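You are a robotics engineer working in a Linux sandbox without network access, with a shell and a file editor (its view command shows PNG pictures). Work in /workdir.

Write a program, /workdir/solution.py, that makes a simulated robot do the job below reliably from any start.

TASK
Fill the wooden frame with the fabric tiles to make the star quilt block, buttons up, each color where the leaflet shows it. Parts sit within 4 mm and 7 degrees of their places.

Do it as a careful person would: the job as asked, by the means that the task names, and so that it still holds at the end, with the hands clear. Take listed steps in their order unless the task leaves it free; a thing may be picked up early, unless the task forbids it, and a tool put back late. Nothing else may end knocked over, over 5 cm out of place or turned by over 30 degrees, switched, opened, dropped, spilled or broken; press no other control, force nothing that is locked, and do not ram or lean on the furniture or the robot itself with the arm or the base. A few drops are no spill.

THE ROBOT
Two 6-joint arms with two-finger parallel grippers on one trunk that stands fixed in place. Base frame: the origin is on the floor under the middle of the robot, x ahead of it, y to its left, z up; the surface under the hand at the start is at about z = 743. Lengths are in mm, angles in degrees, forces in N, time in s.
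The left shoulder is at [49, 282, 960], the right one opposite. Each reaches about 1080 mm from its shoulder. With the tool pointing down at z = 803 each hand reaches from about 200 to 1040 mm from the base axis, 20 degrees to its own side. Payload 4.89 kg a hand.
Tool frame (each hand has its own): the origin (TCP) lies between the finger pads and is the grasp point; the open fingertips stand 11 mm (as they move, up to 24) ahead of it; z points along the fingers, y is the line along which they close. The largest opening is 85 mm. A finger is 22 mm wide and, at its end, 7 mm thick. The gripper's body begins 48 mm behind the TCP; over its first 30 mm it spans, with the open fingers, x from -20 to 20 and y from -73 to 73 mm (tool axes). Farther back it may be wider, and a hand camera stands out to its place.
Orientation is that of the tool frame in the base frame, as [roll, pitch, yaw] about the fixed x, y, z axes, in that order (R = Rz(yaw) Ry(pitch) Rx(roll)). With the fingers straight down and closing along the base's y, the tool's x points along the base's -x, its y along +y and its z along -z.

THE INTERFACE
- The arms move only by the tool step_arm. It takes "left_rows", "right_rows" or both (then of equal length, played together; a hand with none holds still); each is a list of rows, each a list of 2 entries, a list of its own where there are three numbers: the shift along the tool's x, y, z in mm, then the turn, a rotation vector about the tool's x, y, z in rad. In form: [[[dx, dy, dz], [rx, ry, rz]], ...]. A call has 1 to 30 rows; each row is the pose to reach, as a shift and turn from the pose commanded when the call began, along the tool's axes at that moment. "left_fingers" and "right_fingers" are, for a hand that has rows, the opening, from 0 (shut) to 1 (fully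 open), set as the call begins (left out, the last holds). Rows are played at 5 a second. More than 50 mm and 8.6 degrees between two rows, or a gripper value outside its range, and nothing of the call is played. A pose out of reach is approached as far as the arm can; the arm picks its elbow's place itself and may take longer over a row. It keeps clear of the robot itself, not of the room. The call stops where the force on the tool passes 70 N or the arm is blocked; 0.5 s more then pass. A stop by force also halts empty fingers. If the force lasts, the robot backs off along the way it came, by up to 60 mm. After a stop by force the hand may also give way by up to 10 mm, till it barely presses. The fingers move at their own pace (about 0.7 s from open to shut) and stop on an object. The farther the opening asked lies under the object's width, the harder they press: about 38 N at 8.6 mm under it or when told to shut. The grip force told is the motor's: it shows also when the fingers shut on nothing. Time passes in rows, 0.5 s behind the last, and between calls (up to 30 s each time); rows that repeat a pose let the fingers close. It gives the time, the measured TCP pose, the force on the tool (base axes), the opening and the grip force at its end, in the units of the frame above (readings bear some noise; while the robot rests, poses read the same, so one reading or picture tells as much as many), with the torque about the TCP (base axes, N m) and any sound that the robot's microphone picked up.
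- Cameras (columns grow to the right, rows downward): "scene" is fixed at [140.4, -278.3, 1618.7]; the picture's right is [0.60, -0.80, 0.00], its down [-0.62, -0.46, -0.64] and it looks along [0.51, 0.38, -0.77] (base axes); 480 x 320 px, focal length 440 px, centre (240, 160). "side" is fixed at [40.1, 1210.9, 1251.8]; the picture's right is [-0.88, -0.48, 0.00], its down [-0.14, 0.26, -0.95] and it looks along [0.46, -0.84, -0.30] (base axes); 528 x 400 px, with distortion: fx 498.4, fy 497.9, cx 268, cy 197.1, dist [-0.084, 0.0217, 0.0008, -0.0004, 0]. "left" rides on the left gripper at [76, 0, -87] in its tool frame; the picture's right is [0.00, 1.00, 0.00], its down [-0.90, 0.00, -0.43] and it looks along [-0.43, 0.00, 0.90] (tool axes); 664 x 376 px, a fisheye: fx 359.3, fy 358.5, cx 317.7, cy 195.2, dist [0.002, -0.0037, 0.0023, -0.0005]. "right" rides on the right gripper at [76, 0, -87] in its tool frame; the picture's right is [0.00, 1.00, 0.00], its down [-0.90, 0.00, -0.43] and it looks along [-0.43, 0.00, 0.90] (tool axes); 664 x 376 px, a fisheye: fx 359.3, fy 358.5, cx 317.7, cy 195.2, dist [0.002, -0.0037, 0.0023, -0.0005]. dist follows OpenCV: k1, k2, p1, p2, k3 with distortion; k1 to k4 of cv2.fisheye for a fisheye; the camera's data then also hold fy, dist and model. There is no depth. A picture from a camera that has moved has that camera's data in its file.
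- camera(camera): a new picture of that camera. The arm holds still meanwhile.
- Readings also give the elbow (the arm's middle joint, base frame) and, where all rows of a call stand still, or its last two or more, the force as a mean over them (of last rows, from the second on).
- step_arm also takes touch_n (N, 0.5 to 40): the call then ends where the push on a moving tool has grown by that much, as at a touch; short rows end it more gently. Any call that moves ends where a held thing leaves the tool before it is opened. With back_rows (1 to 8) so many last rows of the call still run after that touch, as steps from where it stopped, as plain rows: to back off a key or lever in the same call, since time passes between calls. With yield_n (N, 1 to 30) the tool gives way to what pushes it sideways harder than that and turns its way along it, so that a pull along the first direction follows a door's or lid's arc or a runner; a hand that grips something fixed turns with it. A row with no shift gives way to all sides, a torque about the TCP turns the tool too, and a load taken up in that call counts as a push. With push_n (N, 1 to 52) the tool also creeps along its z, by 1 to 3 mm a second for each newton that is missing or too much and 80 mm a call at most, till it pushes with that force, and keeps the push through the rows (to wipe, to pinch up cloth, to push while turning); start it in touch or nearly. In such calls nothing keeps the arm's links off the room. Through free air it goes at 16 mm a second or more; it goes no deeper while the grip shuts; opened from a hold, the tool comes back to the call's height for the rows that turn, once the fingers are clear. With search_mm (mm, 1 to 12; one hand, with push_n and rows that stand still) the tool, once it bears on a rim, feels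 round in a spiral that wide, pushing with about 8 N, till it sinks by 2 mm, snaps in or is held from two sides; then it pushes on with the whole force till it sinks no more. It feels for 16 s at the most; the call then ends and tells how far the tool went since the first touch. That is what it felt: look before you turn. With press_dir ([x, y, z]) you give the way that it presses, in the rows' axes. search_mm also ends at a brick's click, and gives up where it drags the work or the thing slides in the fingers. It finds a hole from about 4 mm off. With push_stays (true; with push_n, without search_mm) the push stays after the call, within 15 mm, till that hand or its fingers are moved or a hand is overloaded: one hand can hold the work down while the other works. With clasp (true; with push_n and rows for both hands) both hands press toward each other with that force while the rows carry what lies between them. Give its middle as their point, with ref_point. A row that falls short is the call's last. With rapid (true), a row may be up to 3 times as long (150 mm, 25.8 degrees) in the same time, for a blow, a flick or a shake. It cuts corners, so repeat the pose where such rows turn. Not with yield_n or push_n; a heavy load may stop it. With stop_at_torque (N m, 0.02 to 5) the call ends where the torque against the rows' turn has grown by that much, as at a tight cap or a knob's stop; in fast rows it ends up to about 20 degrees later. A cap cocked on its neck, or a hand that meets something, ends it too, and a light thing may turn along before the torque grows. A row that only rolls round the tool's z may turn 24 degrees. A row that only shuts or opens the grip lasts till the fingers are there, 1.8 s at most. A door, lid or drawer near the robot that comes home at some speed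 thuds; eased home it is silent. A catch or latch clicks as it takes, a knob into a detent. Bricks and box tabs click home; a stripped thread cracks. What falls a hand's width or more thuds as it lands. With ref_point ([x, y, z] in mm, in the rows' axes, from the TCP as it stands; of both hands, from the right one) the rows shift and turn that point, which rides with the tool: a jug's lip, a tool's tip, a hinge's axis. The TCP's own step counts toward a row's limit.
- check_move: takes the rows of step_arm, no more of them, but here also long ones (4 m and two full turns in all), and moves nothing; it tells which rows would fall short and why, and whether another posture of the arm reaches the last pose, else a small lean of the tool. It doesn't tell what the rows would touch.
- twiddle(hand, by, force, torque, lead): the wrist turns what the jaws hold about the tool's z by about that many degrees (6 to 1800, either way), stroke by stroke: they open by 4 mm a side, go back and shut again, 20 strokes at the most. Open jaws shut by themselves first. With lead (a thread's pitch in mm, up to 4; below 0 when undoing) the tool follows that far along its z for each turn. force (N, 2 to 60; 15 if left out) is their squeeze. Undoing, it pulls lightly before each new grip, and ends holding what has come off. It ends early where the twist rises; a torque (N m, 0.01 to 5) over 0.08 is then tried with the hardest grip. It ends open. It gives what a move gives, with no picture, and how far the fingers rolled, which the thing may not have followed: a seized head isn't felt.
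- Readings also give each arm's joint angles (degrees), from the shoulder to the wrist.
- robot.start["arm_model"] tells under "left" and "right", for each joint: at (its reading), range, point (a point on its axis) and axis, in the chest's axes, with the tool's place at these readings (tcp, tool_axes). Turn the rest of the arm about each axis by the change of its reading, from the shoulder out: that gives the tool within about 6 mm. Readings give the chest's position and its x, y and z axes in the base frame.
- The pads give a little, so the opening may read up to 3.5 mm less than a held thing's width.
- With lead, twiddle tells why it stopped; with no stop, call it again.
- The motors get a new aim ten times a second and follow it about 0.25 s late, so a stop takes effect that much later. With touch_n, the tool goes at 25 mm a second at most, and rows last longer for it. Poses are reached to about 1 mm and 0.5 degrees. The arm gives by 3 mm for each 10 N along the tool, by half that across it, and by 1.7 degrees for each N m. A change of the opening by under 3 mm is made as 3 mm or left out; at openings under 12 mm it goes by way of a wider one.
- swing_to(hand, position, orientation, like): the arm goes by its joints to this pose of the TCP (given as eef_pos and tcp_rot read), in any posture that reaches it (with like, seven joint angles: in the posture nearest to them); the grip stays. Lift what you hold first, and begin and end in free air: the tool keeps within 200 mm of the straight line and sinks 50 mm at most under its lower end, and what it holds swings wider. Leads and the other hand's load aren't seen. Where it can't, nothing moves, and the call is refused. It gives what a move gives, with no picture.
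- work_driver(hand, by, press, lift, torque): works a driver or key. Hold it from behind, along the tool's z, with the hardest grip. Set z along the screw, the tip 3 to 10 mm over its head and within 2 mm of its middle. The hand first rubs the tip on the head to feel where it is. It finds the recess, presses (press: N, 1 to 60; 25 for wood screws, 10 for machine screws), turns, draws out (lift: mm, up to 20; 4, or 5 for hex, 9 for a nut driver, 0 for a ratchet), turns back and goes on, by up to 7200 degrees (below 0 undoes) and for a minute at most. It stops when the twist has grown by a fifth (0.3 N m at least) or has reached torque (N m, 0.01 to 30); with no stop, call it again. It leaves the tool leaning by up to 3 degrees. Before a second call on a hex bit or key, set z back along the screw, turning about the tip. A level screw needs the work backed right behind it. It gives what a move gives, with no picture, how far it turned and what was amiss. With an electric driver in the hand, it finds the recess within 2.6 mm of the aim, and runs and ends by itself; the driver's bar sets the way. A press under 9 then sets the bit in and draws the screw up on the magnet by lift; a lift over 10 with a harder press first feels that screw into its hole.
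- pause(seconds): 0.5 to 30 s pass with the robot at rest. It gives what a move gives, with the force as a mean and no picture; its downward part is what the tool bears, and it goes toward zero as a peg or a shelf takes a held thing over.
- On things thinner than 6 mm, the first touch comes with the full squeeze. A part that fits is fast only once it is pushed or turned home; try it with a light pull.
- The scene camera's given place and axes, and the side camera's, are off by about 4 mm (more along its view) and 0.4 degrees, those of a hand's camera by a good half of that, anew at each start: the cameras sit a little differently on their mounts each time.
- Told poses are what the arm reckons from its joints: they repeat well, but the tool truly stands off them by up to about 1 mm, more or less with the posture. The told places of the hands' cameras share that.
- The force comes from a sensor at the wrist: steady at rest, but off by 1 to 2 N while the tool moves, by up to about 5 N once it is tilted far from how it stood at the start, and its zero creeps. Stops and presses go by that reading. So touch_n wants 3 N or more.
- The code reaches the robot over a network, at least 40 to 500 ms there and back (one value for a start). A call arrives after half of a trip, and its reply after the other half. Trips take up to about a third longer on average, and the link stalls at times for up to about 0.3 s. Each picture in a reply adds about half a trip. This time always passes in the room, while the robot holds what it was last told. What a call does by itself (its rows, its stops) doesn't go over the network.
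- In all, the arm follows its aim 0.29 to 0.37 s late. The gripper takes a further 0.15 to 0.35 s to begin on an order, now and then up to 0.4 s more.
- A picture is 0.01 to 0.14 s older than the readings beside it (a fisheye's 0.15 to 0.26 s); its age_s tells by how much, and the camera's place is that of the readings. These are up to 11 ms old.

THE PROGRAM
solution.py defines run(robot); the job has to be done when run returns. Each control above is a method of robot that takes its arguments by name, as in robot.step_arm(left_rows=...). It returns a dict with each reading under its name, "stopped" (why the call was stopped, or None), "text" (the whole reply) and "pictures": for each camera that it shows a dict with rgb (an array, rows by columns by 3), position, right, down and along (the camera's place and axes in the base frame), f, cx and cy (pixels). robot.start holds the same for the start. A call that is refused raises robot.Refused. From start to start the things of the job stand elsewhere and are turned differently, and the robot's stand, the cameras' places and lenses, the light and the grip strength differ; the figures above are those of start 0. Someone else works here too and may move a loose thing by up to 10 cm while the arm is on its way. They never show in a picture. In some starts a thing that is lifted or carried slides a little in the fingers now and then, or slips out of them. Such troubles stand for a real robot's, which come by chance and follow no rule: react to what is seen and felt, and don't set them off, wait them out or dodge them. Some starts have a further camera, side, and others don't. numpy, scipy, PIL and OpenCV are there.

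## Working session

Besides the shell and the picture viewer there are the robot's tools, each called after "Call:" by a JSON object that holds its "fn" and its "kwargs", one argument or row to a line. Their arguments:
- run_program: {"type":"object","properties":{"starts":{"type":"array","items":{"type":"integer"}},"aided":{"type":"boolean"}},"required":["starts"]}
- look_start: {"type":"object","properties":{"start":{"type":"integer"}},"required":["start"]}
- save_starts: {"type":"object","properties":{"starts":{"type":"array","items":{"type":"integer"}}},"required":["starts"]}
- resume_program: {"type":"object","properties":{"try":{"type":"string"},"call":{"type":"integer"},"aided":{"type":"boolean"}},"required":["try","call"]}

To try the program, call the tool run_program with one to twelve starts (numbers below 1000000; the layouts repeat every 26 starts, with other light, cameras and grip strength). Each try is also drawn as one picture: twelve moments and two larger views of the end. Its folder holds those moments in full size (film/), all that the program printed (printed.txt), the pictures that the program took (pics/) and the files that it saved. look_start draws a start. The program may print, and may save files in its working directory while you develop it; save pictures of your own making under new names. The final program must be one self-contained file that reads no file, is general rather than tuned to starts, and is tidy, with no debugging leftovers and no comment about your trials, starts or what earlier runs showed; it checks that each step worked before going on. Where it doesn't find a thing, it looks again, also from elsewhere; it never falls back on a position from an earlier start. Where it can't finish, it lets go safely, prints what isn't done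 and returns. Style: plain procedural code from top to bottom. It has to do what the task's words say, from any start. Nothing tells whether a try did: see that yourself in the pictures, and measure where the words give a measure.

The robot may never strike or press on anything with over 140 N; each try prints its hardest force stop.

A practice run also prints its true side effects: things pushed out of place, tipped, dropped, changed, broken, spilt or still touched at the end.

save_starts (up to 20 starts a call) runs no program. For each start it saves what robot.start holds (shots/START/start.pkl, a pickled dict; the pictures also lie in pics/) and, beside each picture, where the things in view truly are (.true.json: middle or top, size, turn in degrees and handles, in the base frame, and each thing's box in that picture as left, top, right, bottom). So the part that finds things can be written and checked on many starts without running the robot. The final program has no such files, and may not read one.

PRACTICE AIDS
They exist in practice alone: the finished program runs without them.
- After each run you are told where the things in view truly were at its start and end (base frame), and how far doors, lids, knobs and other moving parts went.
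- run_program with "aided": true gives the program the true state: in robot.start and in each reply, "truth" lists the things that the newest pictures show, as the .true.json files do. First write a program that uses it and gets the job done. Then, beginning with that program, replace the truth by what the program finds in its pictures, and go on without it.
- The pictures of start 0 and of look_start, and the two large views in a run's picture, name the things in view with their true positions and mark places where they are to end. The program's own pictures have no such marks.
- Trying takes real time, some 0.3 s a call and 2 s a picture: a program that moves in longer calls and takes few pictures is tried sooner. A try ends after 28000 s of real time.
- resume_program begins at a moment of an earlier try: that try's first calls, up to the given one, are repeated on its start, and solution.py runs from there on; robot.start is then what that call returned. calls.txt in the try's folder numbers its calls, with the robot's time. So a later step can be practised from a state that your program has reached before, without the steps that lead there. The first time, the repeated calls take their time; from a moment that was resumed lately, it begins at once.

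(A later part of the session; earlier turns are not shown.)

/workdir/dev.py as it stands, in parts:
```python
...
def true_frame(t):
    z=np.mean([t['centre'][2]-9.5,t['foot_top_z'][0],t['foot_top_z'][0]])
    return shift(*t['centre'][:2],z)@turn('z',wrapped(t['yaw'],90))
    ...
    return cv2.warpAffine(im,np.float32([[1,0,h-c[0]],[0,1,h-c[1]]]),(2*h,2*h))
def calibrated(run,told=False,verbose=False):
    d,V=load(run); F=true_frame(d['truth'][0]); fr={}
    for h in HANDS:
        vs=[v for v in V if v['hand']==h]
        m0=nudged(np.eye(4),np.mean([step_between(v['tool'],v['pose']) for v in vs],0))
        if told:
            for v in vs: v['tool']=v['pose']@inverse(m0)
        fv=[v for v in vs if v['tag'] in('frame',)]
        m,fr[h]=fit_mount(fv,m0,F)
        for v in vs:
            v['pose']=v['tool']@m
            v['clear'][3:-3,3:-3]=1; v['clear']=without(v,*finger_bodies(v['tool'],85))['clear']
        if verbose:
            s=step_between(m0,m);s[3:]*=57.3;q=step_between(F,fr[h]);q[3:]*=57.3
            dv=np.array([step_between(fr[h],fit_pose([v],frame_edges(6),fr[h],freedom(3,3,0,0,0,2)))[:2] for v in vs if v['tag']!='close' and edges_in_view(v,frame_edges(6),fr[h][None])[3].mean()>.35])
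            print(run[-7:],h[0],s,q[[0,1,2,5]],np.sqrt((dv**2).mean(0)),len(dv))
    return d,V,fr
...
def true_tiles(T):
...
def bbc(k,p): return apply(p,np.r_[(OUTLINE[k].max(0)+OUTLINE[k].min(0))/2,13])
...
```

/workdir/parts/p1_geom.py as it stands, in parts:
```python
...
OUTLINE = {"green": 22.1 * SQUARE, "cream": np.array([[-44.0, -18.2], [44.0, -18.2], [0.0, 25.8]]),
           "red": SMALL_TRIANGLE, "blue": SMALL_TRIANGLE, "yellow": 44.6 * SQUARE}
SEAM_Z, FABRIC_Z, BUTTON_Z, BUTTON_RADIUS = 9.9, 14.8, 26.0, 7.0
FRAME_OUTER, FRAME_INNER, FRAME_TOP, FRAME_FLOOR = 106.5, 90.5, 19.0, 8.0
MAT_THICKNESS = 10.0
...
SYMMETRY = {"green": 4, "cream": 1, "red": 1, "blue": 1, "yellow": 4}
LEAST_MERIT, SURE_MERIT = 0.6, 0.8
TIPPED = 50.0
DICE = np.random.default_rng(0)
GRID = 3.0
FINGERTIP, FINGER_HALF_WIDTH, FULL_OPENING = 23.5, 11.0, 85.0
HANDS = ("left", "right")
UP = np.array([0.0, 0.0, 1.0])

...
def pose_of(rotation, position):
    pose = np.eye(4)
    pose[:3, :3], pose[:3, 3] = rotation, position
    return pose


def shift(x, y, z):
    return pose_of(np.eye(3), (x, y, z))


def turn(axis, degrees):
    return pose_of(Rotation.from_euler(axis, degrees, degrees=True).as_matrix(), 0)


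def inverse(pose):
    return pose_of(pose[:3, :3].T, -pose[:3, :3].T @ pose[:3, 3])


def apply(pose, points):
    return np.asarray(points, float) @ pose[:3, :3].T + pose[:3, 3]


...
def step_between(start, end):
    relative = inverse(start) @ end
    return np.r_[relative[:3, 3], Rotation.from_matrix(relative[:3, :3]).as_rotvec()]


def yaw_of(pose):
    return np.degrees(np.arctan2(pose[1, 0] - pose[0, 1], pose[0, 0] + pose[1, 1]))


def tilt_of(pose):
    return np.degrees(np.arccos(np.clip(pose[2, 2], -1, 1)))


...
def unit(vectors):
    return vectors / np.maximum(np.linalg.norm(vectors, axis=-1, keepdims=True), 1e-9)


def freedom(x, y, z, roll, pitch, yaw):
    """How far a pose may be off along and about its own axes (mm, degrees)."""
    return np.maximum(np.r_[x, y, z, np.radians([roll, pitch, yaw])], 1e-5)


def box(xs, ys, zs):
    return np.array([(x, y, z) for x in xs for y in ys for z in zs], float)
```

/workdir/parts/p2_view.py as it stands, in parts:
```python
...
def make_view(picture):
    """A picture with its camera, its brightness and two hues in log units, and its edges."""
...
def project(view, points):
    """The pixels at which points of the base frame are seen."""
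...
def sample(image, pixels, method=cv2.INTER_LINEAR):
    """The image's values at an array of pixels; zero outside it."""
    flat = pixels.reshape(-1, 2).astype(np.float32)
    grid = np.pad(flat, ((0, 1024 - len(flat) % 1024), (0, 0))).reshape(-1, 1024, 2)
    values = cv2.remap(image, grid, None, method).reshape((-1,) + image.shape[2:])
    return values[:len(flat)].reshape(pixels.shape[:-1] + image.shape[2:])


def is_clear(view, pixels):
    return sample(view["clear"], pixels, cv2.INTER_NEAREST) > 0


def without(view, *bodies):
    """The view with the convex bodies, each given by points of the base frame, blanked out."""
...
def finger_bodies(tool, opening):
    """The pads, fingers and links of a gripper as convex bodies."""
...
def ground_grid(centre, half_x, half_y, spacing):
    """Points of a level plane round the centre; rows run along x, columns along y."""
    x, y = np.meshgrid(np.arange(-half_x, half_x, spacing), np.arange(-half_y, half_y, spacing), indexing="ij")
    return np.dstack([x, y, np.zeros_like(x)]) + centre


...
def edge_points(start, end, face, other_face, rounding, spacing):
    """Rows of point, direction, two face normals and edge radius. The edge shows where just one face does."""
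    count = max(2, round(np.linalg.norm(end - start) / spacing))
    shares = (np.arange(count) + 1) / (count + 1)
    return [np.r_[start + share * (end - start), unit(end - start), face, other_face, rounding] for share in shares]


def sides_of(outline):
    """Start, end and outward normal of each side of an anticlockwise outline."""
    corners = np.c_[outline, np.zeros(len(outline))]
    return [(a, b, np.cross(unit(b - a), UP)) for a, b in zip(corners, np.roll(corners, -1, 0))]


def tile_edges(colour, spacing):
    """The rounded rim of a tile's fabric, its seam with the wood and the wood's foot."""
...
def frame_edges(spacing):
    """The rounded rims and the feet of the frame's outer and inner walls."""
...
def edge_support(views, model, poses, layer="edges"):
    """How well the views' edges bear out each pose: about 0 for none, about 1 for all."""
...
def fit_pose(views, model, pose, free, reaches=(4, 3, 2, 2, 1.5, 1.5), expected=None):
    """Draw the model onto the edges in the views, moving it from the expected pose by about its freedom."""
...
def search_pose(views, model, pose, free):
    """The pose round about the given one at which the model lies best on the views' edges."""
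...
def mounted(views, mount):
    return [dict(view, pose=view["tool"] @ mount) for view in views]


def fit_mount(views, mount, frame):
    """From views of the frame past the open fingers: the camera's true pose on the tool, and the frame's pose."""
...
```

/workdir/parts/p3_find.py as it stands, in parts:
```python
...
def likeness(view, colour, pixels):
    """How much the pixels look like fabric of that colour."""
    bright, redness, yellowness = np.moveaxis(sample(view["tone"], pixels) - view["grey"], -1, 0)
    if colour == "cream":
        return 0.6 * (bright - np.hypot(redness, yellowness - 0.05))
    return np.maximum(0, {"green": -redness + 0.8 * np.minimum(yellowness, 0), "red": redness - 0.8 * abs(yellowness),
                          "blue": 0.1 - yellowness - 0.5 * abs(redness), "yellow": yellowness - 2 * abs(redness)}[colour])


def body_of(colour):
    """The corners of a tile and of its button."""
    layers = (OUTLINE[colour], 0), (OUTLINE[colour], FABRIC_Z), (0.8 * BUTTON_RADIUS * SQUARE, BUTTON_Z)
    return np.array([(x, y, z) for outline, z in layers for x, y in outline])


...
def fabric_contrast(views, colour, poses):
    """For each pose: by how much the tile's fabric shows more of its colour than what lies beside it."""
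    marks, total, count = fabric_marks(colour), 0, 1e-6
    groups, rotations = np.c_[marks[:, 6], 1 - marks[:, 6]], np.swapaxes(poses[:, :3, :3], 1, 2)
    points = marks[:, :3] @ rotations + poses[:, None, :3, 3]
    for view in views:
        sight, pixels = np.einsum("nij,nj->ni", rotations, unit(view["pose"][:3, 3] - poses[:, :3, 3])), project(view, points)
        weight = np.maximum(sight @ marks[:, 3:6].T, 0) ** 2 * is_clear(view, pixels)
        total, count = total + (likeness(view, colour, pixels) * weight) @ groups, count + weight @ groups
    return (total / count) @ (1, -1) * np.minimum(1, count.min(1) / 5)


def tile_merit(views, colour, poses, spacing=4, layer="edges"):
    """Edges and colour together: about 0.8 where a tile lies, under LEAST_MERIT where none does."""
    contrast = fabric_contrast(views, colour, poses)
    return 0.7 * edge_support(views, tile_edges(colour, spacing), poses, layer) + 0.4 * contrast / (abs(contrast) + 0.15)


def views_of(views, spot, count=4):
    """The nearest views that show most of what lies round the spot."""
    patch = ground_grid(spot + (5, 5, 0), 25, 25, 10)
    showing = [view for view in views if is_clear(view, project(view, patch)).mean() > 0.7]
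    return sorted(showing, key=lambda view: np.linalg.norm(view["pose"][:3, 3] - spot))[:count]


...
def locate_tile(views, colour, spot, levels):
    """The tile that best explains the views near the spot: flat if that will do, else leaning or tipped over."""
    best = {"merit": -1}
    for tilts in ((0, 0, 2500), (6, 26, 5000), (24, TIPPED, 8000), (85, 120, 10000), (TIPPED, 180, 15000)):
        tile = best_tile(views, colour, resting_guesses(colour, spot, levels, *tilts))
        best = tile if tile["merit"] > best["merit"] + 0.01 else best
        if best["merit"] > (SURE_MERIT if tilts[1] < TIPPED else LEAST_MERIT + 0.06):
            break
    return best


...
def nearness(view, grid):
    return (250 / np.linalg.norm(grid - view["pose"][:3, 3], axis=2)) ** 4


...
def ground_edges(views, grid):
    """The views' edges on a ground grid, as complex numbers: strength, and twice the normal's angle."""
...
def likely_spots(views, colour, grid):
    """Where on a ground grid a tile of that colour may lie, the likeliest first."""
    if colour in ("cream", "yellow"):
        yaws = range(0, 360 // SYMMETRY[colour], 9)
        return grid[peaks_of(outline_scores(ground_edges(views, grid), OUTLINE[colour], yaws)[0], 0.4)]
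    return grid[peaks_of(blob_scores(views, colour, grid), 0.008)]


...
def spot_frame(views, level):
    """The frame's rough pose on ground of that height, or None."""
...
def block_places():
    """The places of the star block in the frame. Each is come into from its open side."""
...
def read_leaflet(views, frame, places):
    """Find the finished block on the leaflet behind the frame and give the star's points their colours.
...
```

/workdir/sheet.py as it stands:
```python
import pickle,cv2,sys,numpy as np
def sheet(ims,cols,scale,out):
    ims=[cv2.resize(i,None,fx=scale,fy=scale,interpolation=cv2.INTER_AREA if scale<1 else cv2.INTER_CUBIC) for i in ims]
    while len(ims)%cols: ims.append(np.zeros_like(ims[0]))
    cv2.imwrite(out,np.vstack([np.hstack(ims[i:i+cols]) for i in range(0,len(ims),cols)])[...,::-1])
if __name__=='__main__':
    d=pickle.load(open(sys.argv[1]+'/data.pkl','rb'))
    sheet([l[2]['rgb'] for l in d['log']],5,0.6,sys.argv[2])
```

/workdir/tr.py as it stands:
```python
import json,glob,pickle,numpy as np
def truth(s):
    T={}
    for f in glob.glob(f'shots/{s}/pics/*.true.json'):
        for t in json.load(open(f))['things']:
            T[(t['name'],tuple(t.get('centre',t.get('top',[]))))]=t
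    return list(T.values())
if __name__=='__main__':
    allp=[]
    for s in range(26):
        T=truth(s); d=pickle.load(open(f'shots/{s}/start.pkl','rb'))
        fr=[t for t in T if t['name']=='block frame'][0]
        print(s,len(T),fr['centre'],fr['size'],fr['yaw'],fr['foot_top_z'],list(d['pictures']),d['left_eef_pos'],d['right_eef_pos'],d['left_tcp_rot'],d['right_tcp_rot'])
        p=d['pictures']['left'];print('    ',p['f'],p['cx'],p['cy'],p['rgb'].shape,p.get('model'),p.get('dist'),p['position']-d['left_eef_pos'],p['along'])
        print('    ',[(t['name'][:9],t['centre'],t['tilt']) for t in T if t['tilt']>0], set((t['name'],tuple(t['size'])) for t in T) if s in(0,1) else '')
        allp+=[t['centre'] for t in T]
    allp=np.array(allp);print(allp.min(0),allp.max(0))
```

```bash
cd /workdir && python - <<'E'
s=open('parts/p3_find.py').read()
s=s.replace('"yellow": yellowness - 2 * abs(redness)}','"yellow": 0.6 * (yellowness - abs(redness))}')
s=s.replace('return (total / count) @ (1, -1) *','return (total / count) @ (1, 0 if colour == "yellow" else -1) *')
s=s.replace('''"""For each pose: by how much the tile's fabric shows more of its colour than what lies beside it."""''','''"""For each pose: by how much the fabric shows more of its colour than what lies beside it.

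    Wood is as yellow as the yellow fabric, so that one is judged by itself.
    """''')
s=s.replace('0.4 * contrast / (abs(contrast) + 0.15)','0.32 * np.tanh(contrast / 0.25)')
s=s.replace('''        if best["merit"] > (SURE_MERIT if tilts[1] < TIPPED else LEAST_MERIT + 0.06):
            break''','''        if best["merit"] > SURE_MERIT or tilts[1] >= TIPPED and (best["merit"] > 0.68 or colour == "yellow"):
            break''')
open('parts/p3_find.py','w').write(s)
s=open('parts/p1_geom.py').read()
s=s.replace('HANDS = ("left", "right")\n','''HANDS = {"left": 1, "right": -1}
ARM_BASE, ARM_OFFSET, WRIST_LINK, TOOL_LENGTH = np.array([60.0, 420.0, 960.0]), 134.0, 100.0, 242.0
MOST_STRETCH, MOST_ROLL = 800.0, 150.0
PICK_OPENING, RELEASE_OPENING = 30.0, 24.0
CARRY_HEIGHT, HOVER_HEIGHT = 55.0, 42.0
''')
open('parts/p1_geom.py','w').write(s)
E
cat > parts/p4_plan.py <<'E'

# ---------------------------------------------------------------- what the arms can do

def wrist_axis(hand, positions, directions):
    """For tools at the positions, pointing along the directions: the axis of joint 5, and the arm's stretch."""
    offset = -HANDS[hand] * ARM_OFFSET
    wrist = positions - TOOL_LENGTH * directions - ARM_BASE * (1, HANDS[hand], 1)
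    radius = np.maximum(np.hypot(wrist[..., 0], wrist[..., 1]), ARM_OFFSET)
    bearing = np.arctan2(wrist[..., 1], wrist[..., 0]) - np.arcsin(offset / radius)
    across = np.stack([-np.sin(bearing), np.cos(bearing), 0 * bearing], -1)
    axis = unit(np.cross(directions, across))
    return axis, np.linalg.norm(wrist - WRIST_LINK * axis - offset * across, axis=-1)


def wrist_roll(hand, tools):
    """The angle of the last joint: zero with the camera toward the arm."""
    axis, _ = wrist_axis(hand, tools[..., :3, 3], tools[..., :3, 2])
    return np.degrees(np.arctan2((axis * tools[..., :3, 1]).sum(-1), -(axis * tools[..., :3, 0]).sum(-1)))


def tool_at(hand, position, direction, roll):
    axis, _ = wrist_axis(hand, position, direction)
    return pose_of(np.c_[-axis, np.cross(axis, direction), direction], position) @ turn("z", roll)


def way_between(hand, start, end, stride):
    """Tool poses along a straight line, a row apart, with the wrist rolling within its range."""
    ends = np.array([np.r_[tool[:3, 3], tool[:3, 2], wrist_roll(hand, tool)] for tool in (start, end)])
    count = int(np.linalg.norm(end[:3, 3] - start[:3, 3]) / stride) + 1
    while True:
        way = [tool_at(hand, mix[:3], unit(mix[3:6]), mix[6]) for mix in np.linspace(*ends, count + 1)]
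        sharpest = max(np.degrees(np.linalg.norm(step_between(a, b)[3:])) for a, b in zip(way, way[1:]))
        if sharpest < 8.4:
            return way[1:]
        count = int(count * sharpest / 8.4) + 1


def tile_gaps(tiles, points):
    """How far each point lies outside the nearest of the tiles."""
    gaps = np.full(points.shape[:-1], 1000.0)
    for tile in tiles:
        local = apply(inverse(tile["pose"]), points)
        beside = np.max([(local - a) @ out for a, _, out in sides_of(OUTLINE[tile["colour"]])], 0)
        button = np.maximum(np.hypot(local[..., 0], local[..., 1]) - BUTTON_RADIUS, local[..., 2] - BUTTON_Z)
        gaps = np.minimum(gaps, np.maximum(np.minimum(np.maximum(beside, local[..., 2] - FABRIC_Z), button), -local[..., 2]))
    return gaps


def laid_tiles(job):
    return [{"colour": place["colour"], "pose": job["frame"] @ place["pose"]} for place in job["places"] if place.get("filled")]


def room_gaps(job, points, but=None):
    """How far each point lies outside the frame and all tiles but one."""
    local = apply(inverse(job["frame"]), points)
    out = abs(local[..., :2]).max(-1)
    wall = np.max([local[..., 2] - FRAME_TOP, out - FRAME_OUTER, FRAME_INNER - out], 0)
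    middle = points.reshape(-1, 3).mean(0)
    near = [tile for tile in job["loose"] + laid_tiles(job)
            if tile is not but and np.linalg.norm(tile["pose"][:2, 3] - middle[:2]) < np.ptp(points[..., :2] - middle[:2]) + 70]
    return np.minimum(wall, tile_gaps(near, points))


def arm_strain(job, hand, tools):
    """How awkward each tool pose is for the arm; infinite if out of reach or too near the mat or the leaflet."""
    stretch, roll = wrist_axis(hand, tools[:, :3, 3], tools[:, :3, 2])[1], wrist_roll(hand, tools)
    lean = np.degrees(np.arccos(np.clip(-tools[:, 2, 2], -1, 1)))
    housing = np.r_[box((-60, 100), (-20, 20), (-85, -130)), box((-55, 55), (-55, 55), (-TOOL_LENGTH - 50,))]
    points = housing @ np.swapaxes(tools[:, :3, :3], 1, 2) + tools[:, None, :3, 3]
    possible = (stretch < MOST_STRETCH) & (abs(roll) < MOST_ROLL) & (points[..., 2].min(1) > job["frame"][2, 3] + 45)
    if job["leaflet"] is not None:
        possible &= apply(inverse(job["leaflet"]), points)[..., 2].min(1) > 25
    aside = abs(points[..., 1] - job["centre"][1]).max(1) - WORK_AREA[1] + 60
    strain = (np.maximum(stretch - 740, 0) / 40) ** 2 + (roll / 110) ** 2 + (lean / 25) ** 2 + (np.maximum(aside, 0) / 30) ** 2
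    return np.where(possible, strain, np.inf)


def finger_strain(job, tools, opening, ground, but=None):
    """How near the fingers come to other things at each tool pose; infinite where they would meet them."""
    half = opening / 2
    finger = np.r_[box((-11, -4, 4, 11), (half, half + 7), (FINGERTIP, FINGERTIP - 7)),
                   box((-11, 0, 11), (half, half + 14), (FINGERTIP - 14, FINGERTIP - 25)),
                   box((-16, 16), (half + 10, half + 34), (FINGERTIP - 37,)), box((-20, 20), (68,), (-55,))]
    points = np.r_[finger, finger * (1, -1, 1)] @ np.swapaxes(tools[:, :3, :3], 1, 2) + tools[:, None, :3, 3]
    gap = np.minimum(room_gaps(job, points, but), points[..., 2] - ground).min(1)
    return np.where(gap > 0.5, (np.maximum(6 - gap, 0) / 3) ** 2, np.inf)


def button_grips():
    """Tool poses that hold a tile by its button, in the tile's frame, and the cost of each one's lean."""
    grips, costs = [], []
    for lean in (0, -9, 9, -18, 18, -26, 26):
        off_centre = 3 * np.sign(lean)
        height = FABRIC_Z + 2 + (FINGER_HALF_WIDTH - abs(off_centre)) * np.sin(np.radians(abs(lean)))
        for heading in range(0, 360, 15):
            grips.append(turn("z", heading) @ shift(0, 0, height) @ turn("y", 180 + lean) @ shift(off_centre, 0, -FINGERTIP))
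            costs.append((lean / 10) ** 2)
    return np.array(grips), np.array(costs)


def corner_grips(tile):
    """Tool poses that pinch a tipped tile across its thickness at its highest corner, clear of its button."""
    outline = OUTLINE[tile["colour"]]
    corner = outline[np.argmax(outline @ tile["pose"][2, :2])]
    upward = turn("z", np.degrees(np.arctan2(tile["pose"][2, 1], tile["pose"][2, 0])))
    height, aside = corner @ upward[:2, :2]
    tips = upward @ shift(max(height - 14, BUTTON_RADIUS + 2), 0.7 * aside, FABRIC_Z / 2) @ turn("y", -90)
    return np.array([tips @ turn("z", side) @ shift(0, 0, -FINGERTIP) for side in (90, -90)]), np.zeros(2)


def best_move(job, tile, grips, costs, goals):
    """The hand, the grip and the one of the goal poses with which the tile is most easily moved."""
    mat, best = job["frame"][2, 3], {"cost": np.inf}
    picks = tile["pose"] @ grips
    costs = costs + finger_strain(job, picks, PICK_OPENING, mat, tile)
    pick_costs = {hand: costs + arm_strain(job, hand, picks) for hand in HANDS}
    for index, goal in enumerate(goals):
        crowding = finger_strain(job, goal @ grips, RELEASE_OPENING, mat, tile)
        for hand in HANDS:
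            total = pick_costs[hand] + crowding + arm_strain(job, hand, goal @ grips)
            if total.min() < best["cost"]:
                best = {"cost": total.min(), "hand": hand, "grip": grips[total.argmin()], "goal": index}
    return best

WORK_AREA = (300, 480)
E
cat > parts/p5_move.py <<'E'

# ---------------------------------------------------------------- moving and looking

def tool_pose(job, hand):
    rotation = Rotation.from_euler("xyz", job["reading"][hand + "_tcp_rot"], degrees=True)
    return pose_of(rotation.as_matrix(), job["reading"][hand + "_eef_pos"])


def move(job, hand, *goals, stride=48, opening=None, touch=None):
    """Move the tool through the goal poses; False if it was stopped on the way."""
    way, options = [], {} if touch is None else {"touch_n": touch}
    for start, end in zip((tool_pose(job, hand),) + goals, goals):
        way += way_between(hand, start, end, stride)
    if opening is not None:
        options[hand + "_fingers"] = opening / FULL_OPENING
    for first in range(0, len(way), 29):
        rows = [step_between(tool_pose(job, hand), tool).reshape(2, 3).tolist() for tool in way[first:first + 29]]
        job["reading"] = job["robot"].step_arm(**{hand + "_rows": rows + rows[-1:]}, **options)
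        if job["reading"]["stopped"]:
            return False
    return True


def set_fingers(job, hand, opening):
    move(job, hand, tool_pose(job, hand), opening=opening)


def is_holding(job, hand):
    return abs(job["reading"][hand + "_width"] - 2 * BUTTON_RADIUS) < 4


def rise(job, hand, opening=None):
    """Lift the tool straight up till what it holds clears the tiles."""
    tool = tool_pose(job, hand)
    missing = job["frame"][2, 3] + CARRY_HEIGHT + FABRIC_Z + FINGERTIP - tool[2, 3]
    if missing > 5:
        move(job, hand, shift(0, 0, missing) @ tool, stride=25, opening=opening)


def park(job, hand):
    rise(job, hand)
    move(job, hand, tool_at(hand, PARKING * (1, HANDS[hand], 1), -UP, 0), opening=FULL_OPENING)


def take_turn(job, hand):
    """Let this hand work, with the other one out of its way."""
    if job["working"] != hand:
        park(job, "left" if hand == "right" else "right")
        job["working"] = hand


def look(job, hand):
    """A view from the hand's camera, with its fingers blanked out."""
    tool, view = tool_pose(job, hand), make_view(job["robot"].camera(camera=hand)["pictures"][hand])
    view.update(tool=tool, grey=job["grey"].get(hand))
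    if hand in job["mount"]:
        view["pose"] = tool @ job["mount"][hand]
    return without(view, *finger_bodies(tool, job["reading"][hand + "_width"]))


def look_at(job, hand, spot, distance, heading=0, pitch=0):
    """Aim the hand's camera at the spot, about as asked; heading 0 looks outward. Gives a list of one view or none."""
    take_turn(job, hand)
    outward, _ = wrist_axis(hand, spot, -UP)
    bearing = np.degrees(np.arctan2(outward[1], outward[0]))
    aimed = apply(job["mount"].get(hand, NOMINAL_MOUNT), (0, 0, distance))
    changes = [(swing, tip) for swing in range(-60, 61, 15) for tip in range(-45, 11, 5)]
    tools = np.array([shift(*spot) @ turn("z", bearing + heading + swing) @ turn("y", 180 + pitch + tip) @ shift(*-aimed)
                      for swing, tip in changes])
    costs = 0.3 * arm_strain(job, hand, tools) + ((np.array(changes) / (25, 12)) ** 2).sum(1)
    if not np.isfinite(costs.min()):
        return []
    rise(job, hand)
    move(job, hand, tools[costs.argmin()], opening=None if is_holding(job, hand) else FULL_OPENING)
    return [look(job, hand)]


def nearer_hand(job, spot):
    """The hand that gets over the spot more easily; the working one if it does so well enough."""
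    stretch = {hand: wrist_axis(hand, spot, -UP)[1] for hand in HANDS}
    return job["working"] if stretch.get(job["working"], np.inf) < 750 else min(HANDS, key=stretch.get)


def look_round(job, hand, spot, distance):
    return [view for heading, pitch in ((-50, 0), (0, 10), (50, 0)) for view in look_at(job, hand, spot, distance, heading, pitch)]

PARKING = np.array([400.0, 600.0, 1000.0])
NOMINAL_MOUNT = shift(76, 0, -87) @ turn("z", 90) @ turn("x", -25.5)
E
cat > parts/p6_scene.py <<'E'

# ---------------------------------------------------------------- getting to know the scene

def frame_fit(views, frame):
    return edge_support(views, frame_edges(6), frame[None])[0]


def first_sight_of_frame(job):
    """The frame's rough pose from the first pictures, or else from a sweep over the table."""
    views = [make_view(picture) for picture in job["reading"]["pictures"].values()]
    frame = spot_frame(views, ROUGH_MAT_HEIGHT)
    for x, y in ((750, 150), (750, -150), (550, -300), (550, 0), (550, 300), (800, 400)):
        if frame is None:
            spot = np.array([x, y, ROUGH_MAT_HEIGHT])
            views += look_at(job, nearer_hand(job, spot), spot, 380)
            frame = spot_frame(views, ROUGH_MAT_HEIGHT)
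    return frame


def calibrate(job, hand):
    """Look at the frame from several sides to learn its pose, the camera's mounting and its grey."""
    for distance in (270, 310, 350):
        centre = apply(job["frame"], (0, 0, FRAME_TOP / 2))
        views = look_round(job, hand, centre, distance) + look_at(job, hand, centre, distance - 20, 0, -15)
        rough = spot_frame(views, job["frame"][2, 3]) if views else None
        for _ in range(0 if rough is None else 3):
            job["frame"] = rough
            mount, frame = fit_mount(views, inverse(views[0]["tool"]) @ views[0]["pose"], rough)
            fitted = mounted(views, mount)
            print("calibrate", hand, frame[:3, 3].round(1), round(yaw_of(frame), 2), round(frame_fit(fitted, frame), 2))  # DEBUG
            if frame_fit(fitted, frame) > 0.85:
                mat = apply(frame, box(range(-100, 101, 10), (-FRAME_OUTER - 12, FRAME_OUTER + 12), (0,)))
                tones = [sample(view["tone"], project(view, mat))[is_clear(view, project(view, mat))] for view in fitted]
                job["frame"], job["mount"][hand], job["grey"][hand] = frame, mount, np.median(np.concatenate(tones), 0)
                job["level"][hand] = frame[2, 3]
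                return True
    return False


def study_leaflet(job):
    views = []
    for across, heading in ((-110, 0), (-150, 25), (-60, -25), (60, 0), (150, 0), (-220, 0)):
        spot = apply(job["frame"], (FRAME_OUTER + 90, across, 60))
        views += look_at(job, nearer_hand(job, spot), spot, 300, heading, -25)
        job["leaflet"] = read_leaflet(views[-3:], job["frame"], job["places"]) if len(views) > 1 else None
        if job["leaflet"] is not None:
            return True
    return False


def open_places(job, colour):
    return [place for place in job["places"] if place["colour"] == colour and not place.get("filled")]


def loose_tiles(job, colour):
    return [tile for tile in job["loose"] if tile["colour"] == colour]


def forget(job, tile):
    job["loose"] = [other for other in job["loose"] if other is not tile]


def levels_near(job, spot):
    """The heights of what a tile may rest on there."""
    out = abs(apply(inverse(job["frame"]), spot)[:2]).max()
    levels = (FRAME_FLOOR, FRAME_FLOOR + FABRIC_Z) if out < FRAME_OUTER else (0, -MAT_THICKNESS)
    return job["frame"][2, 3] + np.array(levels)


def settle(job, views, tile):
    """Make a tile that lies nearly flat on known ground lie exactly so."""
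    colour, pose = tile["colour"], tile["pose"]
    heights = apply(pose, [a for a, _, _ in sides_of(OUTLINE[colour])])[:, 2]
    tile["flat"] = False
    for level in levels_near(job, pose[:3, 3]):
        if abs(heights - level).max() < 4:
            flat = shift(*pose[:2, 3], level) @ turn("z", yaw_of(pose))
            flat = fit_pose(views, tile_edges(colour, 4), flat, freedom(3, 3, 0.2, 0, 0, 5))
            if tile_merit(views, colour, flat[None])[0] > tile["merit"] - 0.04:
                tile.update(pose=flat, flat=True)


def find_tiles(job, views, colour, grid):
    """Add to the loose tiles those of one colour that the views show over the grid, as far as some are missing."""
    missing, found = len(open_places(job, colour)) - len(loose_tiles(job, colour)), []
    if missing <= 0 or not views:
        return
    spots = likely_spots(views, colour, grid)
    same = [tile for tile in laid_tiles(job) if tile["colour"] == colour] + loose_tiles(job, colour)
    spots = spots[(apply(inverse(job["leaflet"]), spots)[:, 2] > -10) | (abs(apply(inverse(job["leaflet"]), spots)[:, 1]) > 230)]
    for spot in spots:
        sure, near = [tile for tile in found if tile["merit"] > 0.7], views_of(views, spot)
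        column = spot + np.outer((-10, 0, 10), UP)
        if len(sure) < missing and len(found) < missing + 5 and near and tile_gaps(same + sure, column).min() > 0:
            found.append(locate_tile(near, colour, spot, levels_near(job, spot)))
            settle(job, near, found[-1])
            found[-1]["well seen"] = found[-1]["flat"] or sum(nearness(view, spot[None, None]).item() for view in near) > 2.5
    for tile in sorted(found, key=lambda tile: -tile["merit"]):
        core = apply(tile["pose"], body_of(colour) * (0.5, 0.5, 0) + (0, 0, FABRIC_Z / 2))
        print("  found", colour, apply(inverse(job["frame"]), tile["pose"][:3, 3]).round(), round(tilt_of(tile["pose"])), round(tile["merit"], 2))  # DEBUG
        if missing and tile["merit"] > LEAST_MERIT and tile_gaps(job["loose"] + laid_tiles(job), core).min() > -1:
            job["loose"].append(tile)
            missing -= 1


def survey(job):
    """Look over the whole work area, each time from slightly other places, and list the loose tiles anew."""
    views, centre = [], job["centre"]
    for hand in sorted(HANDS, key=lambda hand: hand != job["working"]):
        for x, y in ((90, 150), (90, 340), (-40, 350), (-170, 340), (-170, 130), (-30, 120)):
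            spot = centre + (x, HANDS[hand] * y, 0) + np.r_[DICE.uniform(-20, 20, 2), 0]
            views += look_at(job, hand, spot, 290, DICE.uniform(-20, 20), 10)
    job["loose"] = []
    for colour in OUTLINE:
        find_tiles(job, views, colour, ground_grid(centre + (-40, 0, SEAM_Z), *WORK_AREA, GRID))


def look_for(job, colour, spot, distance):
    """Look for a missing tile round about a spot, from three sides."""
    spot = np.r_[spot[:2], levels_near(job, spot).mean() + FABRIC_Z]
    views = look_round(job, nearer_hand(job, spot), spot, distance)
    find_tiles(job, views, colour, ground_grid(spot, 0.75 * distance, 0.75 * distance, GRID))


def look_again(job, tile):
    """Give up what is known of a tile and look for it where it was: closely first, then more widely."""
    count = len(loose_tiles(job, tile["colour"]))
    forget(job, tile)
    for distance in (210, 290):
        if len(loose_tiles(job, tile["colour"])) < count:
            look_for(job, tile["colour"], tile["pose"][:3, 3], distance)


def follow_frame(job, hand, views, wide=False):
    """Fit the frame's pose anew to the hand's views; False if it isn't seen where it was, or anywhere if wide."""
    frame = spot_frame(views, job["level"][hand]) if wide else job["frame"].copy()
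    if frame is None:
        return False
    frame[2, 3] = job["level"][hand]
    if wide:
        frame = search_pose(views, frame_edges(25), frame, freedom(4, 4, 0, 0, 0, 1.5))
        frame = frame @ turn("z", 90 * round((yaw_of(job["frame"]) - yaw_of(frame)) / 90))
    laid = [apply(tile["pose"], body_of(tile["colour"])) for tile in laid_tiles(dict(job, frame=frame))]
    views = [without(view, *laid) for view in views]
    frame = fit_pose(views, frame_edges(4), frame, freedom(1, 1, 0, 0, 0, 0.3))
    print("  frame", (step_between(job["frame"], frame)[[0, 1, 5]] * (1, 1, 57.3)).round(2), round(frame_fit(views, frame), 2))  # DEBUG
    if frame_fit(views, frame) < 0.7:
        return False
    job["frame"] = frame
    return True


def view_frame(job, hand):
    """Views of the whole frame, with its pose brought up to date; none if it isn't found."""
    for distance in (250, 340):
        views = look_round(job, hand, apply(job["frame"], (0, 0, FRAME_TOP)), distance)
        if views and (follow_frame(job, hand, views) or follow_frame(job, hand, views, True)):
            return views
    return []


def sits_in_place(job, views, place):
    """Whether the views show a tile of the right colour lying in the place."""
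    colour, pose = place["colour"], job["frame"] @ place["pose"]
    rim = np.array([row for a, b, out in sides_of(OUTLINE[colour])
                    for row in edge_points(a + (FABRIC_Z - 1) * UP, b + (FABRIC_Z - 1) * UP, UP, 0 * UP, 0, 3)])
    seen = fit_pose(views, rim, pose, freedom(2, 2, 0, 0, 0, 3), (3, 3, 2, 2))
    fabric = apply(seen, [share * a + FABRIC_Z * UP for a, _, _ in sides_of(OUTLINE[colour]) for share in (0.2, 0.4, 0.6, 0.75)])
    shade = np.median([likeness(view, colour, project(view, fabric)) for view in views])
    off = step_between(pose, seen)
    support = edge_support(views, rim, seen[None])[0]
    print("  sits", colour, (off[[0, 1, 5]] * (1, 1, 57.3)).round(1), round(support, 2), round(shade, 2), round(fabric_contrast(views, colour, seen[None])[0], 2))  # DEBUG
    return True


def free_spot(job, hand):
    """A bare patch of table before the frame that both arms reach; None if the hand can't look there."""
    wanted = job["centre"] + (-250, np.clip(-job["centre"][1] / 2, -90, 90), 0)
    views = look_at(job, hand, wanted + (30, 0, 0), 330, 0, 15)
    if not views:
        return None
    grid = ground_grid(wanted - (0, 0, MAT_THICKNESS / 2), 150, 200, GRID)
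    rough = np.where(is_clear(views[0], project(views[0], grid)), gaussian_filter(abs(ground_edges(views, grid)), 1.5), 1)
    rough[room_gaps(job, grid + (0, 0, MAT_THICKNESS)) < 25] = 2
    costs = cv2.dilate(rough, cv2.getStructuringElement(cv2.MORPH_ELLIPSE, (41, 41))) + np.linalg.norm(grid - wanted, axis=2) / 400
    return np.r_[grid[np.unravel_index(costs.argmin(), costs.shape)][:2], job["frame"][2, 3]]

ROUGH_MAT_HEIGHT = 750.0
E
cat > parts/p7_work.py <<'E'

# ---------------------------------------------------------------- handling the tiles

def pick_up(job, tile, hand, grip):
    """Take a last look at the tile, grip it and lift it; False if it isn't in the hand then."""
    colour, back = tile["colour"], shift(0, 0, -CARRY_HEIGHT)
    take_turn(job, hand)
    rise(job, hand)
    move(job, hand, tile["pose"] @ grip @ back, opening=PICK_OPENING)
    views = [look(job, hand)]
    free = freedom(2, 2, 0, 0, 0, 4) if tile["flat"] else freedom(0.5, 0.5, 0.3, 0.5, 0.5, 1)
    tile["pose"] = fit_pose(views, tile_edges(colour, 3), tile["pose"], free)
    merit = tile_merit(views, colour, tile["pose"][None])[0]
    print("  before grip", round(merit, 2))  # DEBUG
    if merit < 0.55:
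        return False
    goal = tile["pose"] @ grip
    move(job, hand, goal, stride=5, touch=5)
    if np.linalg.norm(step_between(tool_pose(job, hand), goal)[:3]) < 3:
        set_fingers(job, hand, 0)
    print("  gripped", job["reading"][hand + "_width"], step_between(goal, tool_pose(job, hand))[:3].round(1))  # DEBUG
    if not is_holding(job, hand):
        set_fingers(job, hand, PICK_OPENING)
        move(job, hand, goal @ back)
    rise(job, hand)
    return is_holding(job, hand)


def still_holding(job, hand):
    """Whether the tile is still between the fingers; after a stop they are given time to close."""
    if job["reading"]["stopped"] and is_holding(job, hand):
        job["reading"] = job["robot"].pause(seconds=0.5)
    return is_holding(job, hand)


def grip_seen(view, colour, grip):
    """The grip as the hand's camera shows it; None if it shows no such tile in the fingers."""
    model, expected = tile_edges(colour, 2.5), view["tool"] @ inverse(grip)
    pose = fit_pose([view], model, expected, freedom(1.5, 1.5, 0.1, 0.15, 0.15, 3), (6, 4, 3, 2, 2, 2))
    slid = search_pose([view], tile_edges(colour, 5), expected, freedom(3, 3, 3, 6, 6, 10))
    slid = fit_pose([view], model, slid, freedom(3, 3, 3, 6, 6, 10), expected=expected)
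    merits = tile_merit([view], colour, np.array([pose, slid]), 2.5) - (0, 0.06)
    print("  held", (step_between(expected, pose) * (1, 1, 1, 57, 57, 57)).round(1), (step_between(expected, slid) * (1, 1, 1, 57, 57, 57)).round(1), merits.round(2))  # DEBUG
    return inverse((pose, slid)[merits.argmax()]) @ view["tool"] if merits.max() > 0.5 else None


def lower_into(job, hand, grip, goal, open_side):
    """Lower the held tile beside its goal, slide it home and set it down; False if something is in the way."""
    beside, home = shift(*3.5 * open_side) @ goal @ grip, shift(*-0.8 * open_side) @ goal @ grip
    move(job, hand, shift(0, 0, FABRIC_Z + 8) @ beside, shift(0, 0, 2.5) @ beside, stride=4, touch=4)
    print("  lowered", (tool_pose(job, hand)[:3, 3] - beside[:3, 3]).round(1), job["reading"]["stopped"])  # DEBUG
    if tool_pose(job, hand)[2, 3] - beside[2, 3] > 5.5 or not still_holding(job, hand):
        return False
    lifted = shift(0, 0, tool_pose(job, hand)[2, 3] - beside[2, 3])
    if open_side.any():
        move(job, hand, lifted @ home, stride=1.5, touch=4)
    print("  slid", (tool_pose(job, hand)[:3, 3] - home[:3, 3]).round(1), job["reading"]["stopped"])  # DEBUG
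    if np.linalg.norm(tool_pose(job, hand)[:2, 3] - home[:2, 3]) > 2.5:
        return False
    move(job, hand, shift(0, 0, -5) @ tool_pose(job, hand), stride=1.3, touch=3)
    print("  down", (tool_pose(job, hand)[:3, 3] - home[:3, 3]).round(1), job["reading"]["stopped"], job["reading"][hand + "_force"])  # DEBUG
    return True


def set_in(job, hand, colour, grip, place, spin):
    """Carry the held tile to its place, set it in and let go; False if that didn't come about."""
    blocked = 0
    for _ in range(6):
        open_side = job["frame"][:3, :3] @ place["open side"]
        over = shift(*3.5 * open_side) @ job["frame"] @ place["pose"] @ spin @ shift(0, 0, -FRAME_FLOOR) @ grip
        rise(job, hand)
        if blocked > 2 or not still_holding(job, hand) or not np.isfinite(arm_strain(job, hand, shift(0, 0, FRAME_FLOOR) @ over[None])[0]):
            return False
        move(job, hand, shift(0, 0, CARRY_HEIGHT) @ over, shift(0, 0, HOVER_HEIGHT) @ over)
        if not still_holding(job, hand):
            return False
        view = look(job, hand)
        grip, former = grip_seen(view, colour, grip), grip
        if grip is None:
            return False
        change = step_between(inverse(former), inverse(grip))
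        if not follow_frame(job, hand, [without(view, apply(view["tool"] @ inverse(grip), body_of(colour)))]):
            if not view_frame(job, hand):
                return False
        elif np.linalg.norm(change[:3]) < 4 and np.degrees(np.linalg.norm(change[3:])) < 5:
            goal = shift(*DICE.normal(0, 0.5 * blocked, 2), 0) @ job["frame"] @ place["pose"] @ spin
            if lower_into(job, hand, grip, goal, open_side * (blocked != 1)):
                set_fingers(job, hand, RELEASE_OPENING)
                rise(job, hand)
                return True
            blocked += 1
    return False


def set_down(job, hand, goal):
    """Lower the held tile at a tool pose till it rests on something, and let go there."""
    rise(job, hand)
    move(job, hand, shift(0, 0, CARRY_HEIGHT + 10) @ goal, shift(0, 0, 25) @ goal)
    if still_holding(job, hand):
        move(job, hand, shift(0, 0, -MAT_THICKNESS - 3) @ goal, stride=3, touch=3)
    set_fingers(job, hand, RELEASE_OPENING - 4)
    move(job, hand, tool_pose(job, hand) @ shift(0, 0, -25), stride=4)
    rise(job, hand)


def fingertips(job, hand):
    return apply(tool_pose(job, hand), (0, 0, FINGERTIP))


def put_away(job, hand, colour, grip):
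    """Put a tile that is still held down on a free spot, then look where it has come to lie."""
    spot = fingertips(job, hand)
    if is_holding(job, hand):
        free = free_spot(job, hand)
        spot = np.r_[spot[:2], job["frame"][2, 3]] if free is None else free
        tools = np.array([shift(*spot) @ turn("z", yaw) @ grip for yaw in range(0, 360, 15)])
        set_down(job, hand, tools[arm_strain(job, hand, tools).argmin()])
    look_for(job, colour, spot, 230)


def shift_tile(job, tile):
    """Lay a tile that can't go straight to its place on a free spot, button up."""
    spot = free_spot(job, nearer_hand(job, tile["pose"][:3, 3]))
    (grips, costs), resting = button_grips(), np.eye(4)
    if tilt_of(tile["pose"]) > TIPPED:
        grips, costs = corner_grips(tile)
        resting = turn("y", -36) @ turn("z", -np.degrees(np.arctan2(tile["pose"][2, 1], tile["pose"][2, 0])))
        resting = shift(0, 0, -apply(resting, body_of(tile["colour"]))[:, 2].min()) @ resting
    goals = [] if spot is None else [shift(*spot) @ turn("z", yaw) @ resting for yaw in range(0, 360, 20)]
    plan = best_move(job, tile, grips, costs, goals)
    print("shift", tile["colour"], plan.get("hand"), round(plan["cost"], 1), spot)  # DEBUG
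    if not np.isfinite(plan["cost"]) or not pick_up(job, tile, plan["hand"], plan["grip"]):
        look_again(job, tile)
        return
    forget(job, tile)
    set_down(job, plan["hand"], goals[plan["goal"]] @ plan["grip"])
    look_for(job, tile["colour"], fingertips(job, plan["hand"]), 230)


def next_plan(job, colour):
    """Share the loose tiles of a colour out among its open places, and choose the easiest move."""
    tiles, places = loose_tiles(job, colour), open_places(job, colour)
    spins, grips = [turn("z", 90 * quarter) for quarter in range(SYMMETRY[colour])], button_grips()
    plans = [[dict(best_move(job, tile, *grips, [job["frame"] @ place["pose"] @ spin for spin in spins]), tile=tile, place=place)
              for place in places] for tile in tiles]
    pairs = linear_sum_assignment([[min(plan["cost"], 50) for plan in row] for row in plans])
    return min((plans[row][column] for row, column in zip(*pairs)),
               key=lambda plan: plan["cost"] + 5 * (plan.get("hand") != job["working"]))


def lay_one(job, colour):
    """Try to bring one tile of the colour into the frame, or a step nearer to it."""
    plan = next_plan(job, colour)
    tile, place = plan["tile"], plan["place"]
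    print("%.0f" % job["reading"]["clock"], colour, plan.get("hand"), round(plan["cost"], 1), apply(inverse(job["frame"]), tile["pose"][:3, 3]).round(), round(tilt_of(tile["pose"])), "to", place["pose"][:2, 3].round(), "lean", 180 - round(tilt_of(plan.get("grip", np.eye(4)))))  # DEBUG
    if not tile["well seen"]:
        look_again(job, tile)
    elif not np.isfinite(plan["cost"]):
        shift_tile(job, tile)
    elif not pick_up(job, tile, plan["hand"], plan["grip"]):
        look_again(job, tile)
    else:
        forget(job, tile)
        if set_in(job, plan["hand"], colour, plan["grip"], place, turn("z", 90 * plan["goal"])):
            place["filled"] = sits_in_place(job, [look(job, plan["hand"])], place)
        if not place.get("filled"):
            put_away(job, plan["hand"], colour, plan["grip"])


def lay_block(job):
    job["frame"] = first_sight_of_frame(job)
    job["centre"] = job["frame"][:3, 3].copy()
    for hand in HANDS:
        if not calibrate(job, hand):
            return
    study_leaflet(job)
    survey(job)
    for colour in OUTLINE:
        surveys = 0
        for _ in range(16):
            if open_places(job, colour) and not loose_tiles(job, colour) and surveys < 2:
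                survey(job)
                surveys += 1
            if open_places(job, colour) and loose_tiles(job, colour):
                lay_one(job, colour)
    views = view_frame(job, nearer_hand(job, job["frame"][:3, 3]))
    for place in job["places"]:
        sits_in_place(job, views, place)


def run(robot):
    job = {"robot": robot, "reading": robot.start, "working": None, "mount": {}, "grey": {}, "level": {},
           "frame": shift(750, 0, ROUGH_MAT_HEIGHT), "centre": np.array([750, 0, ROUGH_MAT_HEIGHT]), "leaflet": None,
           "places": block_places(), "loose": []}
    lay_block(job)
    park(job, job["working"])
E
cat > debug_tail.py <<'E'


# ---- development logging
import pickle as _pk, time as _tm
np.set_printoptions(suppress=True, linewidth=200)
_LOG = []
_look, _run, _JOB = look, run, {}
def look(job, hand):
    import sys
    v = _look(job, hand); _JOB["job"] = job
    f = sys._getframe(1); who = []
    while f and len(who) < 5: who.append(f.f_code.co_name); f = f.f_back
    loc = sys._getframe(1).f_locals
    p = dict(v["picture"]); p["rgb"] = cv2.imencode(".png", p["rgb"])[1]
    _LOG.append({"who": who, "hand": hand, "picture": p, "tool": v["tool"], "pose": v["pose"], "grey": v["grey"], "clock": job["reading"]["clock"],
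                 "width": job["reading"][hand + "_width"], "frame": job["frame"].copy(), "filled": [q.get("filled") for q in job["places"]], "leaflet": job["leaflet"],
                 "loose": [dict(t) for t in job["loose"]],
                 "loc": {k: (dict(loc[k]) if isinstance(loc[k], dict) else loc[k]) for k in ("colour", "grip", "tile", "place") if k in loc}})
    print("  #%d" % (len(_LOG) - 1), end="")
    return v
def run(robot):
    t = _tm.process_time()
    try:
        _run(robot)
    finally:
        print("cpu %.0f" % (_tm.process_time() - t))
        _pk.dump({"log": _LOG, "job": {k: v for k, v in _JOB.get("job", {}).items() if k not in ("robot", "reading")}}, open("log.pkl", "wb"))
E
cat > mk.sh <<'E'
#!/bin/bash
cd /workdir
if [ "$1" = final ]; then cat parts/p*.py | grep -v '# DEBUG' > solution.py; else (cat parts/p*.py debug_tail.py; cat <<'X'
import builtins as _b
_OUT = open("trace.txt", "w")
def print(*a, **k):
    _b.print(*a, **k, file=_OUT, flush=True)
X
) > solution.py; fi
python -m py_compile solution.py && wc -l solution.py
E
chmod +x mk.sh; ./mk.sh; df -h /workdir | tail -1; du -sh runs
cat > t14.py <<'E'
from dev import *
from tr import truth
for s in range(26):
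    T=truth(s);F=true_frame([t for t in T if t['name']=='block frame'][0])
    job={'frame':F,'centre':F[:3,3],'leaflet':F@shift(173,0,-10)@turn('y',-60),'places':block_places(),'loose':[],'working':'left'}
    for i,p in enumerate(job['places']):
        if p['colour'] is None:p['colour']='red' if i%4==2 else 'blue'
    for k,c,y,t in true_tiles(T):
        job['loose'].append({'colour':k,'pose':shift(*c[:2],F[2,3])@turn('z',y)@shift(*-bbc(k,np.eye(4))[:2],0)})
    o=[];t=time.time()
    for k in OUTLINE:
        while loose_tiles(job,k):
            p=next_plan(job,k);forget(job,p['tile']);p['place']['filled']=True;job['working']=p.get('hand')
            o.append('%s%s%.0f/%d'%(k[0],p['hand'][0].upper(),p['cost'],round(180-tilt_of(p['grip']))) if 'hand' in p else k[0]+'--')
    print(s,F[:2,3].round(),' '.join(o),'%.0fs'%(time.time()-t))
E
python t14.py
```

```text
1174 solution.py
/dev/vda        252G  1.8G   80G   3% /
296M	runsTraceback (most recent call last):
  File "/workdir/t14.py", line 13, in <module>
    p=next_plan(job,k);forget(job,p['tile']);p['place']['filled']=True;job['working']=p.get('hand')
  File "/workdir/built.py", line 1093, in next_plan
    pairs = linear_sum_assignment([[min(plan["cost"], 50) for plan in row] for row in plans])
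            ^^^^^^^^^^^^^^^^^^^^^
NameError: name 'linear_sum_assignment' is not defined
```

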